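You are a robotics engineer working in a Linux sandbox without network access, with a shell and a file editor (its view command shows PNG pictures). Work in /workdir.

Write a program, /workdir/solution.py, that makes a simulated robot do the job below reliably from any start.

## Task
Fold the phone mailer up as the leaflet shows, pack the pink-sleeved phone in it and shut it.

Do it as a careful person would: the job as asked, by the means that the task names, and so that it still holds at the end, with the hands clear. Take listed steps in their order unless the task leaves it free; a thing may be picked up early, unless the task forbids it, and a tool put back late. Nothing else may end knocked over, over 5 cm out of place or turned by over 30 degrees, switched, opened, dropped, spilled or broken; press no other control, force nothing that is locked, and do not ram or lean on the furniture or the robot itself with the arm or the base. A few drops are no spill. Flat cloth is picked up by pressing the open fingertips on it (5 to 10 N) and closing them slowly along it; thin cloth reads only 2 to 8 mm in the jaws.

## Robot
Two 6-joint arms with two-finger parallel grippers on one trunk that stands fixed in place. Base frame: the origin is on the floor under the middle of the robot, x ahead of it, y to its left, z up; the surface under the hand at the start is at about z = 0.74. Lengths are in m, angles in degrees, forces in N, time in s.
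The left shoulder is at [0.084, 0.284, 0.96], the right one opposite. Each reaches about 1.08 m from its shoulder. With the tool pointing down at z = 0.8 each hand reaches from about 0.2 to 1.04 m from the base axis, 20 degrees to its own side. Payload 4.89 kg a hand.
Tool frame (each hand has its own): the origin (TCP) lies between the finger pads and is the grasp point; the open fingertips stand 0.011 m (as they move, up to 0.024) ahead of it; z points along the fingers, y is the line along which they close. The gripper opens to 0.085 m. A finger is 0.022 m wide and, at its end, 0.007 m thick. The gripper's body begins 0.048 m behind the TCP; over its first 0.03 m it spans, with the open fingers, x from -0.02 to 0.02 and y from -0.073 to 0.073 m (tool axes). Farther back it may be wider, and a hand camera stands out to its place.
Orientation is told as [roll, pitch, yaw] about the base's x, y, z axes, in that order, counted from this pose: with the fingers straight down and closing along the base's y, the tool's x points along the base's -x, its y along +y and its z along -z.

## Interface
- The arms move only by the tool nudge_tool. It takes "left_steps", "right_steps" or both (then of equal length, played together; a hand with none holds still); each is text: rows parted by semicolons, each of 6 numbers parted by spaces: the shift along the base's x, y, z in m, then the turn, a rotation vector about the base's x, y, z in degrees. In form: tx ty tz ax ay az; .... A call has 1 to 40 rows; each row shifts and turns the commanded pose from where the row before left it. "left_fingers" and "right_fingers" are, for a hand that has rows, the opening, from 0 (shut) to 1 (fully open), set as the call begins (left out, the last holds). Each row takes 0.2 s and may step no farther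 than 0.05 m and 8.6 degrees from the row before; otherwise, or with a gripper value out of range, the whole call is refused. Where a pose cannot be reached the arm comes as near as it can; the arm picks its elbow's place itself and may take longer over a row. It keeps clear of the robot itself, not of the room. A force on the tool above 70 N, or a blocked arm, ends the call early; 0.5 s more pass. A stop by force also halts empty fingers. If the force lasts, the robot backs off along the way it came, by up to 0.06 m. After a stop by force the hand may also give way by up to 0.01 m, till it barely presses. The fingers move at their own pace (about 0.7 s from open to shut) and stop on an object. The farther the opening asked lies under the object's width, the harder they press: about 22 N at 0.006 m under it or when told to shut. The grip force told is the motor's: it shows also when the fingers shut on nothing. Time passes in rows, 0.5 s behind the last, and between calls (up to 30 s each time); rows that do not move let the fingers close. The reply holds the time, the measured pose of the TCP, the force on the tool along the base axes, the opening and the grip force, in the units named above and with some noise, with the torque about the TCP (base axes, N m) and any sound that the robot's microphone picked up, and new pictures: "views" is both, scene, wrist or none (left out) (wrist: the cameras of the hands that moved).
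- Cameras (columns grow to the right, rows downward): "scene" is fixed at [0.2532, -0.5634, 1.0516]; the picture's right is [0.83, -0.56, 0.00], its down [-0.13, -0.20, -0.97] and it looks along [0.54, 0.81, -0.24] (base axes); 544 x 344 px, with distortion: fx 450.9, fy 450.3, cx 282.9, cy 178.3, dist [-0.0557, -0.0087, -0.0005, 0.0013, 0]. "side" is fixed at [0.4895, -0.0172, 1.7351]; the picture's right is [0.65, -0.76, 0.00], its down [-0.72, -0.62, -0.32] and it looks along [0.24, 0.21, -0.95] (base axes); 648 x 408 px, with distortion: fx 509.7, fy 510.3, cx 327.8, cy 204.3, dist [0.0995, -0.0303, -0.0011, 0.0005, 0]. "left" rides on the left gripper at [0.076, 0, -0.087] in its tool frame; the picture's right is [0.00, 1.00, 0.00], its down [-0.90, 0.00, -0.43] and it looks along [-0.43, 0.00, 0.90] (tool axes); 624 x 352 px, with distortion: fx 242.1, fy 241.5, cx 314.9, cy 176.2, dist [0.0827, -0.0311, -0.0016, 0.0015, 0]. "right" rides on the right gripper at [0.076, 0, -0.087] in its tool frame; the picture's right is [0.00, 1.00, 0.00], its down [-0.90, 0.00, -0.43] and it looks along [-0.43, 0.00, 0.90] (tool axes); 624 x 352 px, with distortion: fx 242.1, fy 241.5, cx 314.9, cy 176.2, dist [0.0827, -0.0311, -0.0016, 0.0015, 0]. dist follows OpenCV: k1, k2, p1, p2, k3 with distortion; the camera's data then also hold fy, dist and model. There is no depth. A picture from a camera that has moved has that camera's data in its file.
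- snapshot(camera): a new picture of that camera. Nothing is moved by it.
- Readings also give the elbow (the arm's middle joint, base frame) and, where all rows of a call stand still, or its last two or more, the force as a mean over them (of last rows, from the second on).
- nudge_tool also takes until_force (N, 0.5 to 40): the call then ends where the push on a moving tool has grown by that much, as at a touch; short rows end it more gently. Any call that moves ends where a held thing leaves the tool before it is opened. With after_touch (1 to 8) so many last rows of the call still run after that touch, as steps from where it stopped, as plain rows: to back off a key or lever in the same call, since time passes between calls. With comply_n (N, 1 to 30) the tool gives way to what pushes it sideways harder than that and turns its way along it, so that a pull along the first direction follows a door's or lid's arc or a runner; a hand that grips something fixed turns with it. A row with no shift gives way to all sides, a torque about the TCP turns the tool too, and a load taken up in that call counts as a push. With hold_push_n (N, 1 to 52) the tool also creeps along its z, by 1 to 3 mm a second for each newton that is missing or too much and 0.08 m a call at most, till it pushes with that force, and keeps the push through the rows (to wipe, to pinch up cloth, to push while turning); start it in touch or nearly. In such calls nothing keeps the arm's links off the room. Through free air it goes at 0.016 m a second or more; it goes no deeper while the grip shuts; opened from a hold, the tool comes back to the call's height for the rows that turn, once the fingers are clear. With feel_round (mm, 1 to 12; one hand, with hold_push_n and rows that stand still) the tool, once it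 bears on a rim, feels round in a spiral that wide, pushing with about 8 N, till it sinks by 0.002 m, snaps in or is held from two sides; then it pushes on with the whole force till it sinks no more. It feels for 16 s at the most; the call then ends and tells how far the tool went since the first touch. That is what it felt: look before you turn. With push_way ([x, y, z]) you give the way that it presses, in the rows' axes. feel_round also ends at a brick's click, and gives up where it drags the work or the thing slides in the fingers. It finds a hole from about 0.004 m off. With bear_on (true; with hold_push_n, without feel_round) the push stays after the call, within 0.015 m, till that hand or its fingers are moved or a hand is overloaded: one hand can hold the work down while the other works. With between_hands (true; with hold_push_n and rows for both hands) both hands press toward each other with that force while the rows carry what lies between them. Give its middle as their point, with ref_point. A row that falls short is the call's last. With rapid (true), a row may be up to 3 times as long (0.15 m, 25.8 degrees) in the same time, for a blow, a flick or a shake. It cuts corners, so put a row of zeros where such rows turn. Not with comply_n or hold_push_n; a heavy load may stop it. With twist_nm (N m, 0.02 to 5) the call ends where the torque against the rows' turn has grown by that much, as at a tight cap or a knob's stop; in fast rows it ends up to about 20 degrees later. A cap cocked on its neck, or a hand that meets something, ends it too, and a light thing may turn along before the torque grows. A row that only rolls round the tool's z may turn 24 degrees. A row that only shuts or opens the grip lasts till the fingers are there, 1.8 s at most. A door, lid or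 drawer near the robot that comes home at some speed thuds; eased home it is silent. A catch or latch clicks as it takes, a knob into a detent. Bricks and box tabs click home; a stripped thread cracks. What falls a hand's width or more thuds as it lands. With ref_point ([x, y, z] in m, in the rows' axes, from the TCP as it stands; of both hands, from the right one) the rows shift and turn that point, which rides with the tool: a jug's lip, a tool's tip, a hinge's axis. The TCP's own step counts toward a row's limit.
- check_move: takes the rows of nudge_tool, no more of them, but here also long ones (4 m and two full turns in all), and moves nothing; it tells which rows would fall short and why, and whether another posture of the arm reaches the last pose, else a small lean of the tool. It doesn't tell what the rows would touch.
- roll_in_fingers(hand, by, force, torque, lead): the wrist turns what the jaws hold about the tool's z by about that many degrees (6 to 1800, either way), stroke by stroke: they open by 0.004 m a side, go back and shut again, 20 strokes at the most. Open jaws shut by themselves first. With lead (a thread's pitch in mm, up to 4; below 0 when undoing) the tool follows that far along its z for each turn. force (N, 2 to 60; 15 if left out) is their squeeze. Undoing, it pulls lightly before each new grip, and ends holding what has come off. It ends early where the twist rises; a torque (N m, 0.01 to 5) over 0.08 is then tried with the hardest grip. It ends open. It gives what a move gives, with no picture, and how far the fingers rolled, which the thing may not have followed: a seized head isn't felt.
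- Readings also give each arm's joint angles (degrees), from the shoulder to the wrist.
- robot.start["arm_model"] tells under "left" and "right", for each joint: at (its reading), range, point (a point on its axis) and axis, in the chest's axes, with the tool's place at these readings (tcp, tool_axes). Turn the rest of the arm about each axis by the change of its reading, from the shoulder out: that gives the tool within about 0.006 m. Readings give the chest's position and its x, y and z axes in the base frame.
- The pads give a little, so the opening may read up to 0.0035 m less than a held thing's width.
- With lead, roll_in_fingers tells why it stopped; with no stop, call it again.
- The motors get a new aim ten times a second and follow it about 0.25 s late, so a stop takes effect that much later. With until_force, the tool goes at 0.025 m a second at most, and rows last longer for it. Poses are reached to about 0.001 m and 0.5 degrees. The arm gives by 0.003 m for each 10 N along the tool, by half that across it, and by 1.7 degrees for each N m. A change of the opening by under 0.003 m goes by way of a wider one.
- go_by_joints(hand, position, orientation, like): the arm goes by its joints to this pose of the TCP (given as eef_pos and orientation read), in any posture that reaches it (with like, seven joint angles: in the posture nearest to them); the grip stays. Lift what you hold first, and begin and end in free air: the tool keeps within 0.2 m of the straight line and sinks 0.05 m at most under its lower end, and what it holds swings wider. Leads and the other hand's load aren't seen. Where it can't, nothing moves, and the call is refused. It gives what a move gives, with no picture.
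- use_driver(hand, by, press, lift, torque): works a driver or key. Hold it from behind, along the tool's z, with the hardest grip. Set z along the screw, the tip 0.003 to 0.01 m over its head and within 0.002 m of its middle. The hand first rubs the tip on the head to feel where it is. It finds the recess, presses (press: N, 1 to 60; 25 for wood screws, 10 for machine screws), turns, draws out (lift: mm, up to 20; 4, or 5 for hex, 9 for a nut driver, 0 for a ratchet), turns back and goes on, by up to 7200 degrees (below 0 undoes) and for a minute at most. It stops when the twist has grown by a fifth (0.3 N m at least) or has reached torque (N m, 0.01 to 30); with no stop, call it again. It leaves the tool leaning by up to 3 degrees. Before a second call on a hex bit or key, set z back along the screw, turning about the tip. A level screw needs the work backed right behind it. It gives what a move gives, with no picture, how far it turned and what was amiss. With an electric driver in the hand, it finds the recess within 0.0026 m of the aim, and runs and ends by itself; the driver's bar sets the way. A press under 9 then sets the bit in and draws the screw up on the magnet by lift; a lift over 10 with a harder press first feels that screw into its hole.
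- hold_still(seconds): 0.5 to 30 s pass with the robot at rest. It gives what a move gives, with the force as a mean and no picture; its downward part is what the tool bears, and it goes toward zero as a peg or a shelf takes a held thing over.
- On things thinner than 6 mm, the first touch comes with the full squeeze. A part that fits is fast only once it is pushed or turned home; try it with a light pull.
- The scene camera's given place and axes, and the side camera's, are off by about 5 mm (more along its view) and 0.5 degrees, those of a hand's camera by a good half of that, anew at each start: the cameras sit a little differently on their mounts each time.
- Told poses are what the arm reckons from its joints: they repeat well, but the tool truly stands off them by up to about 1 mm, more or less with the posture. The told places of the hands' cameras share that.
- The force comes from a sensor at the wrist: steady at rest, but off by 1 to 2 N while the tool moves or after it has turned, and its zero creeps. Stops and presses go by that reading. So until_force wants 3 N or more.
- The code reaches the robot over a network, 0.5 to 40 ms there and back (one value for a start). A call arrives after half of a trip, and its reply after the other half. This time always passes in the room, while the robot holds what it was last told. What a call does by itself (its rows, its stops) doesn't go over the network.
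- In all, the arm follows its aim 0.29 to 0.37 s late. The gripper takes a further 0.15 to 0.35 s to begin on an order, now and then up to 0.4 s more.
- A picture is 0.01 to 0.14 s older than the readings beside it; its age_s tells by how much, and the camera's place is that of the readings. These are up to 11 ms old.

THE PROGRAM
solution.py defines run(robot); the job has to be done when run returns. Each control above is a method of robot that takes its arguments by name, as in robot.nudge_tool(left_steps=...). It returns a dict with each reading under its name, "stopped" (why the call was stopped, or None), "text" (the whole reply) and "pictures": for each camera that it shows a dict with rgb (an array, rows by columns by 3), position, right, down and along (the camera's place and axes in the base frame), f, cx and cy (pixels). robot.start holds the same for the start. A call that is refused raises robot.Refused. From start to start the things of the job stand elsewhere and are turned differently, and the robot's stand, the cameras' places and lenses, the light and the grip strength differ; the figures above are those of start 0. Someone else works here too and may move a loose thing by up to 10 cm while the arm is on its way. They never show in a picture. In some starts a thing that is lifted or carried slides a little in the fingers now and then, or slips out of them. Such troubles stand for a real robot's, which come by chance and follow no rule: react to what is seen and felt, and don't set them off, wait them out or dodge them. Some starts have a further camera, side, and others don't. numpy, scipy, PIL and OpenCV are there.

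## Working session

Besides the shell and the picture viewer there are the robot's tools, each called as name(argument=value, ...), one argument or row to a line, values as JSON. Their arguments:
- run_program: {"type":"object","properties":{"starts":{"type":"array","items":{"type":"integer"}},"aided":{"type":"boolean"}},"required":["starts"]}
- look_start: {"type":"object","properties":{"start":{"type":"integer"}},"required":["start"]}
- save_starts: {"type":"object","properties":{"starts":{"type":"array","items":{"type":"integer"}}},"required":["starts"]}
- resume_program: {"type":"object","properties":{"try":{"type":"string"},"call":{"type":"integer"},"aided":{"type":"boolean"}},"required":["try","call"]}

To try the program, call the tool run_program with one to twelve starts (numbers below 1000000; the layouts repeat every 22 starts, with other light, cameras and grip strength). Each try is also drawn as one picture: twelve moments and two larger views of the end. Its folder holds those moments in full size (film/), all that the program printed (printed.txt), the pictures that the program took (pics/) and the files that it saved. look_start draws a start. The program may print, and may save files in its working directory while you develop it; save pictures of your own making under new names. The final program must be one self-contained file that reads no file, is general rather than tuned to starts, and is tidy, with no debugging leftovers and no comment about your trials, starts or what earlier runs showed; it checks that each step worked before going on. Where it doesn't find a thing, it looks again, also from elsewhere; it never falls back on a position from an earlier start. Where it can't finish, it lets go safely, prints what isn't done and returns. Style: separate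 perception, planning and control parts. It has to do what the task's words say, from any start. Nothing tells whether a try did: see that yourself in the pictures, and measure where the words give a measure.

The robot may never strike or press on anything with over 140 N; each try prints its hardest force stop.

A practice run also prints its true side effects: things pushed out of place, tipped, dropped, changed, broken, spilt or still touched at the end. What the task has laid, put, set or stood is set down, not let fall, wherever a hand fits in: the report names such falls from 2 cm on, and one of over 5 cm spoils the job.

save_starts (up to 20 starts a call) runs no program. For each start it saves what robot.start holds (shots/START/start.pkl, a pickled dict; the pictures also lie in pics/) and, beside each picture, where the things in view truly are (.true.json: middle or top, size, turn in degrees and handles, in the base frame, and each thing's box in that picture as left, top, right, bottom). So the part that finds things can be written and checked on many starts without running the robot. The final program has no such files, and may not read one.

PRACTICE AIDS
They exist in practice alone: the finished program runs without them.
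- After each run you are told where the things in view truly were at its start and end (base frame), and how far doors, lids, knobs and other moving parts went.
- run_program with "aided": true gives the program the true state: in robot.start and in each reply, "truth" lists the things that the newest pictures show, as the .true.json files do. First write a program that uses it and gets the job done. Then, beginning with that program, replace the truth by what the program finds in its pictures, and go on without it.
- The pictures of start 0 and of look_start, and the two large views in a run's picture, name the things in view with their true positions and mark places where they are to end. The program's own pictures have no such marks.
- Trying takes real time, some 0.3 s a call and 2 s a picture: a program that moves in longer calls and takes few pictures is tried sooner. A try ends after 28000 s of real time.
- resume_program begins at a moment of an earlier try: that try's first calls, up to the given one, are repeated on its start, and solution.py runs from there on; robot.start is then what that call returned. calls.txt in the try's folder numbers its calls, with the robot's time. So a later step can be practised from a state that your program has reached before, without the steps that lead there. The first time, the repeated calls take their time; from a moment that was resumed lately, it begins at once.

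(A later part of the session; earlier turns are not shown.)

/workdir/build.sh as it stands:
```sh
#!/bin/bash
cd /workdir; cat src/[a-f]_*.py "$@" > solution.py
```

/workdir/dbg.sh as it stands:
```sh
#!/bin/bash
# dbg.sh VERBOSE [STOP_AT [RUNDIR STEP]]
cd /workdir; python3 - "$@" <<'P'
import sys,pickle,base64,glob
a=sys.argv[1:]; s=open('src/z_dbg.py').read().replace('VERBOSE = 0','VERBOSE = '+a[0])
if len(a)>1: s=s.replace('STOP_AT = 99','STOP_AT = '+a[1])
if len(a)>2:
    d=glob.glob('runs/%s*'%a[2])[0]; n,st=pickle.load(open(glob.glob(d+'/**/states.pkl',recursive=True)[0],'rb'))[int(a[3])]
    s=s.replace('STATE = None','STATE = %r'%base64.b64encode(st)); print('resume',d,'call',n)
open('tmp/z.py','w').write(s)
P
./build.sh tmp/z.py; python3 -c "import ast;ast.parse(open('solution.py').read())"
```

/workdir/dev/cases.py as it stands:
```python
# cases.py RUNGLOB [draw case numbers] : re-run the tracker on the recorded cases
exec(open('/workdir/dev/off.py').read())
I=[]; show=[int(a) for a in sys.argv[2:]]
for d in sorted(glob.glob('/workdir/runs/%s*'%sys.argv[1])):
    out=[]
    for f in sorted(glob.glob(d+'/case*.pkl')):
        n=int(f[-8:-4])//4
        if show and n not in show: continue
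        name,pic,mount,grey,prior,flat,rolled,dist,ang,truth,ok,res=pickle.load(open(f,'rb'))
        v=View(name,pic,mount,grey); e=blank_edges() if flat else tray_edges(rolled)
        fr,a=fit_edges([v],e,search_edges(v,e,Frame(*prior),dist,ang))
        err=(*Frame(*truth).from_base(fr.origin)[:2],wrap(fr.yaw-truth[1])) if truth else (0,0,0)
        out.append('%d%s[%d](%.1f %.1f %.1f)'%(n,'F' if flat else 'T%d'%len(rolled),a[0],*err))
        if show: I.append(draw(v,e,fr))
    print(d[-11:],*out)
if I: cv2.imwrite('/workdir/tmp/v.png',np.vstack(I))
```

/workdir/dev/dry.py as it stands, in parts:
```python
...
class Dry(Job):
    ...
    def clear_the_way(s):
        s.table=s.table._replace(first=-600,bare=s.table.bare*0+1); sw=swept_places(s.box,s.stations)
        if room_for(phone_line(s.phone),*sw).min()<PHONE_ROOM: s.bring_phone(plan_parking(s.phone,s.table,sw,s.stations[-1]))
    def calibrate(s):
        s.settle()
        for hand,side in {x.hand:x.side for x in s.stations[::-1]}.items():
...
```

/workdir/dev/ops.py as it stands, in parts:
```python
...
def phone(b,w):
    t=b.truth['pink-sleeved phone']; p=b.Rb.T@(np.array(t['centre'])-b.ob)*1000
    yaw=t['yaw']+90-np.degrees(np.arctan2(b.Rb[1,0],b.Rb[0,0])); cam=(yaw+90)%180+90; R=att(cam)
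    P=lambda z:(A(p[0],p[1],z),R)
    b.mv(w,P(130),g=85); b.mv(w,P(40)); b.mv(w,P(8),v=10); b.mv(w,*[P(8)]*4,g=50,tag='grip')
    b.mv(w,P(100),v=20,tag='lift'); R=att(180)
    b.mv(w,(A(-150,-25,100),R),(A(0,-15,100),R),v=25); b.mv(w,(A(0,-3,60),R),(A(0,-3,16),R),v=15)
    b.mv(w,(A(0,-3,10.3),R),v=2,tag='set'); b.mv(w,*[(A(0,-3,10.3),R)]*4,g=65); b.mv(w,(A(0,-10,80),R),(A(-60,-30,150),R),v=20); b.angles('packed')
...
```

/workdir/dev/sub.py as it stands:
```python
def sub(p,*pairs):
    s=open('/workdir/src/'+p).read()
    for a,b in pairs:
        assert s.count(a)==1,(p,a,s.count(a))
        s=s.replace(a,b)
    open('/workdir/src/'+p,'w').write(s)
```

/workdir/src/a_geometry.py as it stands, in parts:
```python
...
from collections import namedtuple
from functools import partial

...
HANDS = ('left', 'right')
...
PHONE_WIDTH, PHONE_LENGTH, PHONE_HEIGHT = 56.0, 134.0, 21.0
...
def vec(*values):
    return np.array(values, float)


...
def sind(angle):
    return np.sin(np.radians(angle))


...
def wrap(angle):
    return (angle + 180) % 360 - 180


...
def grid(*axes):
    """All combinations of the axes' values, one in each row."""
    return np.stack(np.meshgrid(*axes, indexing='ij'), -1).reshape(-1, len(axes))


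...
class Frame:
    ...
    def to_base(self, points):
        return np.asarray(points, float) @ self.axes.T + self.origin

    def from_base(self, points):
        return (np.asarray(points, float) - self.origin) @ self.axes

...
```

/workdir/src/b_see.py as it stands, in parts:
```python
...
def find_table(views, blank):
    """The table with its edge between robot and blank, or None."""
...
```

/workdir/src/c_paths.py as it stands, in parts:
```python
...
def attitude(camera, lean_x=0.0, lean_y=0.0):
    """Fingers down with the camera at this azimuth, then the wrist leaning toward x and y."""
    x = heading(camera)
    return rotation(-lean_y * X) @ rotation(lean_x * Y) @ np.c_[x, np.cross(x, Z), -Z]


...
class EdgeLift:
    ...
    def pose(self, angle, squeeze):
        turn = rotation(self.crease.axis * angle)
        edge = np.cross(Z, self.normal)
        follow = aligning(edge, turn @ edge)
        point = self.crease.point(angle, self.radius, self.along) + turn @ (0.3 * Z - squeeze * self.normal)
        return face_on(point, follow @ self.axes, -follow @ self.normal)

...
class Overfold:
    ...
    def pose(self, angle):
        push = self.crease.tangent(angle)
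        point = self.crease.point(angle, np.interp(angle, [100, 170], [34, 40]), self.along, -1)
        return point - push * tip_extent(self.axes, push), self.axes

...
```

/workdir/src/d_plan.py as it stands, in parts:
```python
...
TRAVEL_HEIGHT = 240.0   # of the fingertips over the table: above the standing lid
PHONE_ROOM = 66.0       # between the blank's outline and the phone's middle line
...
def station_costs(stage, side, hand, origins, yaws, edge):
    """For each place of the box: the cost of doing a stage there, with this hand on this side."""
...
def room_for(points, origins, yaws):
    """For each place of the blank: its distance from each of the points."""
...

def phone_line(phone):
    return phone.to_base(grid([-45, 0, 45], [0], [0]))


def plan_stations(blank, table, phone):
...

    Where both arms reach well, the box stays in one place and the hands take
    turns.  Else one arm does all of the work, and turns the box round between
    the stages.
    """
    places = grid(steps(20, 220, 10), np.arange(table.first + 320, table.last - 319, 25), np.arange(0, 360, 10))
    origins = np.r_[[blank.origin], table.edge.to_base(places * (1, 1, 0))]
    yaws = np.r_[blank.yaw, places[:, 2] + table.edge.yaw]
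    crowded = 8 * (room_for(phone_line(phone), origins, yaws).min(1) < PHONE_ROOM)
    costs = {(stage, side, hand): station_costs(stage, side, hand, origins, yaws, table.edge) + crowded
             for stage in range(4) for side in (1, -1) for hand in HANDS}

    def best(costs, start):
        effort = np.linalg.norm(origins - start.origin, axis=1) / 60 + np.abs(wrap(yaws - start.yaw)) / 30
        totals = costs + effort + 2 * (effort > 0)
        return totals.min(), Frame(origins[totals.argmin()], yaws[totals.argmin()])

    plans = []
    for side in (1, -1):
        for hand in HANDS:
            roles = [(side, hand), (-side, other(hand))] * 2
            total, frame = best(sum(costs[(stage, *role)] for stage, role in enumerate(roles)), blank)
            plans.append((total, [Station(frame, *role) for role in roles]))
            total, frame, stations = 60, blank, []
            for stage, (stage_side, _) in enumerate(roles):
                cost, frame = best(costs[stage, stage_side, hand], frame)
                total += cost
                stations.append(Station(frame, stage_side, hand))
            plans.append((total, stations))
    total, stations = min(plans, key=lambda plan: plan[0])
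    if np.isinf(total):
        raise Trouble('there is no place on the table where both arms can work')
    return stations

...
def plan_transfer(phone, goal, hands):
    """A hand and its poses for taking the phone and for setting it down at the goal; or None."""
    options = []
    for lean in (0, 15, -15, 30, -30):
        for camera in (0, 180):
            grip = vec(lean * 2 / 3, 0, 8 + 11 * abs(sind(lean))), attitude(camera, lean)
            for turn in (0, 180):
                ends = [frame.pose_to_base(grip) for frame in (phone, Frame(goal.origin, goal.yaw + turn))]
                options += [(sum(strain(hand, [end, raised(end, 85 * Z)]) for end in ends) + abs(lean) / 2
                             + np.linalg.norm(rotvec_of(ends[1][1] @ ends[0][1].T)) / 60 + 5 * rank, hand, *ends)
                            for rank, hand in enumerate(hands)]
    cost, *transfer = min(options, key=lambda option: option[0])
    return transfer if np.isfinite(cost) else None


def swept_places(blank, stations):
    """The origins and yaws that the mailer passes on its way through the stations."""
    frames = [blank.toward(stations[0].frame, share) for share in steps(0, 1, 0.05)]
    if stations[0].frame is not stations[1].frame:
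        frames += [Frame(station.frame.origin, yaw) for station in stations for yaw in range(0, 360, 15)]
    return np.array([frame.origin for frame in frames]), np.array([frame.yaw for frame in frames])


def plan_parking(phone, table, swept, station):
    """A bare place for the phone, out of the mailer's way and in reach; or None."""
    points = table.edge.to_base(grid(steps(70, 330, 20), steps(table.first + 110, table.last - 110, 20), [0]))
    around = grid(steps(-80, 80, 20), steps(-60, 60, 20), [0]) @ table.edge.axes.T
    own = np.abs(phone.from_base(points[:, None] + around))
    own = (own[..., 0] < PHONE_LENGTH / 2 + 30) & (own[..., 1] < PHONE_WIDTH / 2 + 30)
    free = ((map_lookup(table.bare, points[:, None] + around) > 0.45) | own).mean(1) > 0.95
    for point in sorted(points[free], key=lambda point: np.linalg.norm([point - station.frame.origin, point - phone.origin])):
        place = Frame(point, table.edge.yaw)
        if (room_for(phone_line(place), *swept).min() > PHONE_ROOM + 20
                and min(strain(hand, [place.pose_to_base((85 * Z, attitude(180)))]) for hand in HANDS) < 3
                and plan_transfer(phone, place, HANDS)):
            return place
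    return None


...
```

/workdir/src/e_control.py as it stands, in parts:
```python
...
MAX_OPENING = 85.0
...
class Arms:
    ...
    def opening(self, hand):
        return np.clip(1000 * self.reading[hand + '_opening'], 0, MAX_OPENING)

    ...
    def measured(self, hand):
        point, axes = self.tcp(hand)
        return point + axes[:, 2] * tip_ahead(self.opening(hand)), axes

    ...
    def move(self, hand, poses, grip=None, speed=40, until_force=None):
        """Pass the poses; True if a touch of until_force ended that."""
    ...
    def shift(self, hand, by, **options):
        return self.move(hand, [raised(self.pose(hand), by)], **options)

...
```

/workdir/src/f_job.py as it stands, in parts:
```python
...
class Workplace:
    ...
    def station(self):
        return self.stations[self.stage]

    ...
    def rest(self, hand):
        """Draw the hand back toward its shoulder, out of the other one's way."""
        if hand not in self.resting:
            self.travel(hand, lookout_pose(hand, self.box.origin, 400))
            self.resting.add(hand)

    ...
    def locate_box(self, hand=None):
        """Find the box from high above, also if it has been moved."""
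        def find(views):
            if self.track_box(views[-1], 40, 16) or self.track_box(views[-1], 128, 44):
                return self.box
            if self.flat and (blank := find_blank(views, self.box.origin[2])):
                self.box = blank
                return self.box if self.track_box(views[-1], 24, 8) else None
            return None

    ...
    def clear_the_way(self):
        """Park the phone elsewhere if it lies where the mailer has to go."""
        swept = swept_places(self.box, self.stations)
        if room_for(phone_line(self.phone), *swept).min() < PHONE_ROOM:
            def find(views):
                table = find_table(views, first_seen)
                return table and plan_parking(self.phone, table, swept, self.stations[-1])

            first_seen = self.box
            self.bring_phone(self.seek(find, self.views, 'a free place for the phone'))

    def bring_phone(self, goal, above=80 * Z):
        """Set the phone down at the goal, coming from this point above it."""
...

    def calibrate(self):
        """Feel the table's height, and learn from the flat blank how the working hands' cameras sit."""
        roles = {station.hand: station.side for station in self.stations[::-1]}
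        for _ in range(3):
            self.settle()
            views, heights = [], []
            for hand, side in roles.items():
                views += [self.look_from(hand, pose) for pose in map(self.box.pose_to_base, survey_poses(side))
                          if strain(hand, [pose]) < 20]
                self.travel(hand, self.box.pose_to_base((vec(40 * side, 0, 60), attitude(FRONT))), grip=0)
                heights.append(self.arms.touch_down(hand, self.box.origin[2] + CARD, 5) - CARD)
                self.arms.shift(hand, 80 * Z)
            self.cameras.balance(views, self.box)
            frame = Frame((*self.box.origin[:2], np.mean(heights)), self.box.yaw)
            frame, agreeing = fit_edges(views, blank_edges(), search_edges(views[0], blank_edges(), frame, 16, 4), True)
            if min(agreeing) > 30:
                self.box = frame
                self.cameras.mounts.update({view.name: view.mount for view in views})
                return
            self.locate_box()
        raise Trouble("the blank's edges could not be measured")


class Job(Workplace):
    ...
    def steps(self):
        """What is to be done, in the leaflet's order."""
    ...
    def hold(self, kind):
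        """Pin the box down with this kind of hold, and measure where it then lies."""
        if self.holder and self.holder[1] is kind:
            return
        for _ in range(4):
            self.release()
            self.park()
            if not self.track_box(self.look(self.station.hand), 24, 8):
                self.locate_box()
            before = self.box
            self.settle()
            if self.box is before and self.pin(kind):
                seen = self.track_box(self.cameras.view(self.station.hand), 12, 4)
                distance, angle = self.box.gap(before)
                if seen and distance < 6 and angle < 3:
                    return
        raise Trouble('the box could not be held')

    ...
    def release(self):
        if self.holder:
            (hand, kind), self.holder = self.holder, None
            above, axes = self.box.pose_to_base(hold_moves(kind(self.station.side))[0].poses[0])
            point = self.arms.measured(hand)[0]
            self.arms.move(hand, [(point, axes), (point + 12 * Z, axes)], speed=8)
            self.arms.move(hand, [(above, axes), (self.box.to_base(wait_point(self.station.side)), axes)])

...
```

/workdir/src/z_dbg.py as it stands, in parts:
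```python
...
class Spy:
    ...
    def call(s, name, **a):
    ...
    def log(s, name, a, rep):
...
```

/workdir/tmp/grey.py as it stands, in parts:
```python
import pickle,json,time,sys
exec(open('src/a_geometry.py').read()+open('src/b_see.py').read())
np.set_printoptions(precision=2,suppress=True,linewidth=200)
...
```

View /workdir/tmp/v.png

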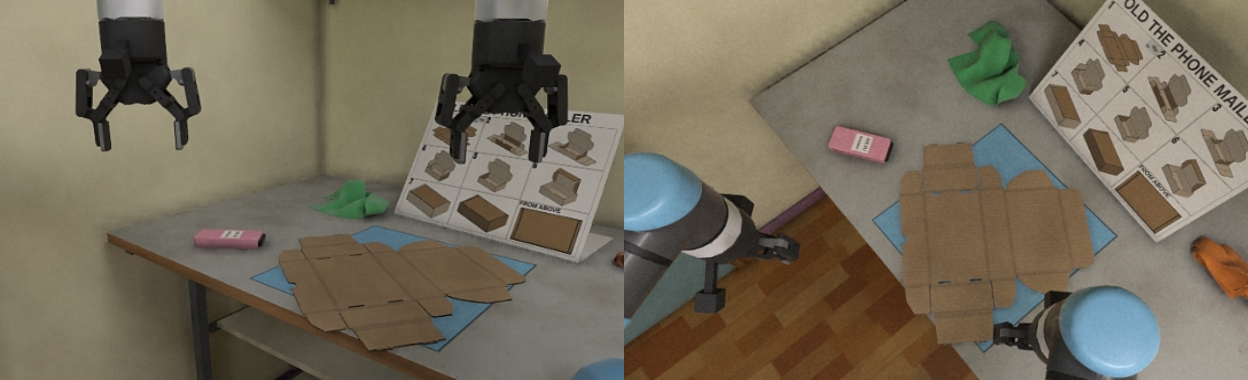

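```bash
cd /workdir; python3 - <<'E'
exec(open('dev/sub.py').read())
s=open('src/d_plan.py').read()
a=s.index('def swept_places'); b=s.index('def plan_parking')
s=s[:a]+s[b:]
open('src/d_plan.py','w').write(s)
sub('d_plan.py',
("""def phone_line(phone):
    return phone.to_base(grid([-45, 0, 45], [0], [0]))
""","""def spare_room(phone, blank, origins, yaws, flat):
    \"\"\"For each place of the mailer: how much further off than needed the phone lies.

    The flat blank is dragged there; later, the box with its side walls spread is turned round there.
    \"\"\"
    line = phone.to_base(grid([-45, 0, 45], [0], [0]))
    if not flat:
        return np.linalg.norm((line - origins[:, None])[..., :2], axis=2).min(1) - 222 - PHONE_ROOM
    return np.min([room_for(line, blank.origin + share * (origins - blank.origin),
                            blank.yaw + share * wrap(yaws - blank.yaw)).min(1) - PHONE_ROOM + 18 * (share < 1)
                   for share in steps(0.1, 1, 0.1)], 0)


def in_the_way(phone, blank, stations, margin=0):
    first = stations[0].frame
    return any(spare_room(phone, blank, frame.origin[None], vec(frame.yaw), frame is first)[0] < margin
               for frame, _, _ in stations)
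"""),
("""    crowded = 8 * (room_for(phone_line(phone), origins, yaws).min(1) < PHONE_ROOM)
    costs = {(stage, side, hand): station_costs(stage, side, hand, origins, yaws, table.edge) + crowded
""","""    crowded = {flat: spare_room(phone, blank, origins, yaws, flat) < 0 for flat in (True, False)}
    costs = {(stage, side, hand): station_costs(stage, side, hand, origins, yaws, table.edge)
"""),
("""            total, frame = best(sum(costs[(stage, *role)] for stage, role in enumerate(roles)), blank)
""","""            total = sum(costs[(stage, *role)] for stage, role in enumerate(roles))
            total, frame = best(total + 15 * crowded[True], blank)
"""),
("best(costs[stage, stage_side, hand], frame)","best(costs[stage, stage_side, hand] + 8 * crowded[stage == 0], frame)"),
("def plan_parking(phone, table, swept, station):","def plan_parking(phone, table, blank, stations):"),
("""    for point in sorted(points[free], key=lambda point: np.linalg.norm([point - station.frame.origin, point - phone.origin])):
""","""    ends = np.array([phone.origin, stations[-1].frame.origin])
    for point in sorted(points[free], key=lambda point: np.linalg.norm(point - ends)):
"""),
("(room_for(phone_line(place), *swept).min() > PHONE_ROOM + 20\n","(not in_the_way(place, blank, stations, margin=25)\n"),
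("""    for lean in (0, 15, -15, 30, -30):
        for camera in (0, 180):
            grip = vec(lean * 2 / 3, 0, 8 + 11 * abs(sind(lean))), attitude(camera, lean)
""","""    for lean in (0, 15, -15, 30, -30, 38, -38):
        for camera in (0, 180):
            grip = vec(lean * 2 / 3, 0, 8 + 11 * abs(sind(lean))), attitude(camera, lean)
            if grip[1][2, 0] < -sind(20):
                continue
"""))
sub('f_job.py',
("""        swept = swept_places(self.box, self.stations)
        if room_for(phone_line(self.phone), *swept).min() < PHONE_ROOM:
            def find(views):
                table = find_table(views, first_seen)
                return table and plan_parking(self.phone, table, swept, self.stations[-1])

            first_seen = self.box
""","""        def find(views):
            table = find_table(views, self.box)
            return table and plan_parking(self.phone, table, self.box, self.stations)

        if in_the_way(self.phone, self.box, self.stations):
"""),
("""        self.release()
        for hand in HANDS:
            self.rest(hand)
""","""        working = [hand for hand in HANDS if not (self.holder and self.holder[0] == hand)]
        for action in (*(partial(self.withdraw, hand) for hand in working), self.release,
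                       *(partial(self.rest, hand) for hand in HANDS)):
            with suppress(Trouble, self.arms.robot.Refused):
                action()

    def withdraw(self, hand):
        \"\"\"Set down or let go of what the hand holds, and raise it.\"\"\"
        arms = self.arms
        if arms.opening(hand) > arms.grip[hand] + 1.5:
            if arms.opening(hand) > PHONE_WIDTH - 5:
                arms.shift(hand, -TRAVEL_HEIGHT * Z, speed=5, until_force=4)
            arms.move(hand, [arms.measured(hand)] * 4, grip=min(arms.opening(hand) + 12, MAX_OPENING))
        height = arms.pose(hand)[0][2] - self.box.origin[2]
        if height < 160:
            arms.shift(hand, (160 - height) * Z, speed=15)
"""))
sub('a_geometry.py',("from functools","from contextlib import suppress\nfrom functools"))
s=open('dev/dry.py').read()
a=s.index("        s.table=s.table._replace"); b=s.index("    def calibrate")
s=s[:a]+"""        s.table=s.table._replace(first=-600,bare=s.table.bare*0+1)
        print('  ',[(x.hand[0],x.side,s.table.edge.from_base(x.frame.origin)[:2].round().tolist(),round(x.frame.yaw)) for i,x in enumerate(s.stations) if i==0 or x.frame is not s.stations[0].frame],'park',in_the_way(s.phone,s.box,s.stations))
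        if in_the_way(s.phone,s.box,s.stations): s.bring_phone(plan_parking(s.phone,s.table,s.box,s.stations))
"""+s[b:]
open('dev/dry.py','w').write(s)
E
(python3 dev/dry.py 21 11 8 & python3 dev/dry.py 5 15 12 7; wait) 2>&1 | cut -c1-200
```

```text
   [('l', -1, [60.0, -105.0], 270)] park False
   5 0 fold in two ears {'l work wing-1': 5}
   5 1 fold in two ears {'r work wing+1': 5}
   5 3 pack the phone {'l front': -3, 'l back': -1, 'l lid': 0}
   5 3 end {'l side-1': -3}
5 calls 287 t 586 drags 2 carries 0 tmax 395 low out 35 [-189. -102.]
   [('r', 1, [120.0, -70.0], 255), ('r', -1, [130.0, -145.0], 105), ('r', 1, [100.0, -145.0], 245), ('r', -1, [140.0, -170.0], 125)] park False
   21 0 fold in two ears {'r work wing+1': 5}
   21 1 fold in two ears {'r work wing-1': 5}
   21 3 pack the phone {'r wing-1': -7, 'r back': -3, 'r front': -5, 'r lid': -1, 'r flap': 9}
   21 3 shut the lid {'arms': 14}
   21 3 end {'l side+1': -3}
21 calls 306 t 668 drags 2 carries 3 tmax 306 low out 35 [189. 102.]
   [('r', -1, [90.0, 90.0], 125), ('r', 1, [110.0, 215.0], 285), ('r', -1, [100.0, 215.0], 125), ('r', 1, [110.0, 240.0], 265)] park True
   11 0 fold in two ears {'r work wing-1': 5}
   11 1 fold in two ears {'r work wing+1': 5}
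   11 3 pack the phone {'r front': -3, 'r back': -1, 'r lid': 0}
   11 3 end {'l side-1': -3}
11 calls 316 t 679 drags 2 carries 3 tmax 481 low out 35 [ 189. -102.]
   [('r', 1, [100.0, -20.0], 269)] park False
   15 0 fold in two ears {'r work wing+1': 5}
   15 1 fold in two ears {'l work wing-1': 5}
   15 3 pack the phone {'l front': -3, 'l back': -1, 'l lid': 0}
   15 3 end {'r side+1': -3}
15 calls 282 t 576 drags 1 carries 0 tmax 472 low out 35 [-189. -102.]
   [('r', -1, [110.0, 100.0], 125), ('r', 1, [120.0, 150.0], 275), ('r', -1, [120.0, 175.0], 115), ('r', 1, [130.0, 275.0], 265)] park True
   8 0 fold in two ears {'r work wing-1': 5, 'arms': 19}
   8 1 fold in two ears {'r work wing+1': 5}
   8 3 pack the phone {'r front': -4, 'r back': -2, 'r lid': 0}
   8 3 end {'l side-1': -3}
8 calls 325 t 699 drags 3 carries 3 tmax 522 low out 35 [-189.  102.]
   [('r', 1, [80.0, -75.0], 270)] park False
   12 0 fold in two ears {'r work wing+1': 5}
   12 1 fold in two ears {'l work wing-1': 5}
   12 3 pack the phone {'l front': -3, 'l back': -1, 'l lid': 0}
   12 3 end {'r side+1': -3}
12 calls 281 t 576 drags 1 carries 0 tmax 426 low out 35 [-189.  102.]
   [('r', 1, [90.0, -165.0], 260)] park False
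   7 0 fold in two ears {'r work wing+1': 5}
   7 1 fold in two ears {'l work wing-1': 5}
   7 3 pack the phone {'l front': -3, 'l back': -1, 'l lid': 0}
   7 3 end {'r side+1': -3}
7 calls 293 t 590 drags 3 carries 0 tmax 350 low out 35 [ 189. -102.]
```

```bash
cd /workdir
./dbg.sh 0
```

```text
(no output)
```

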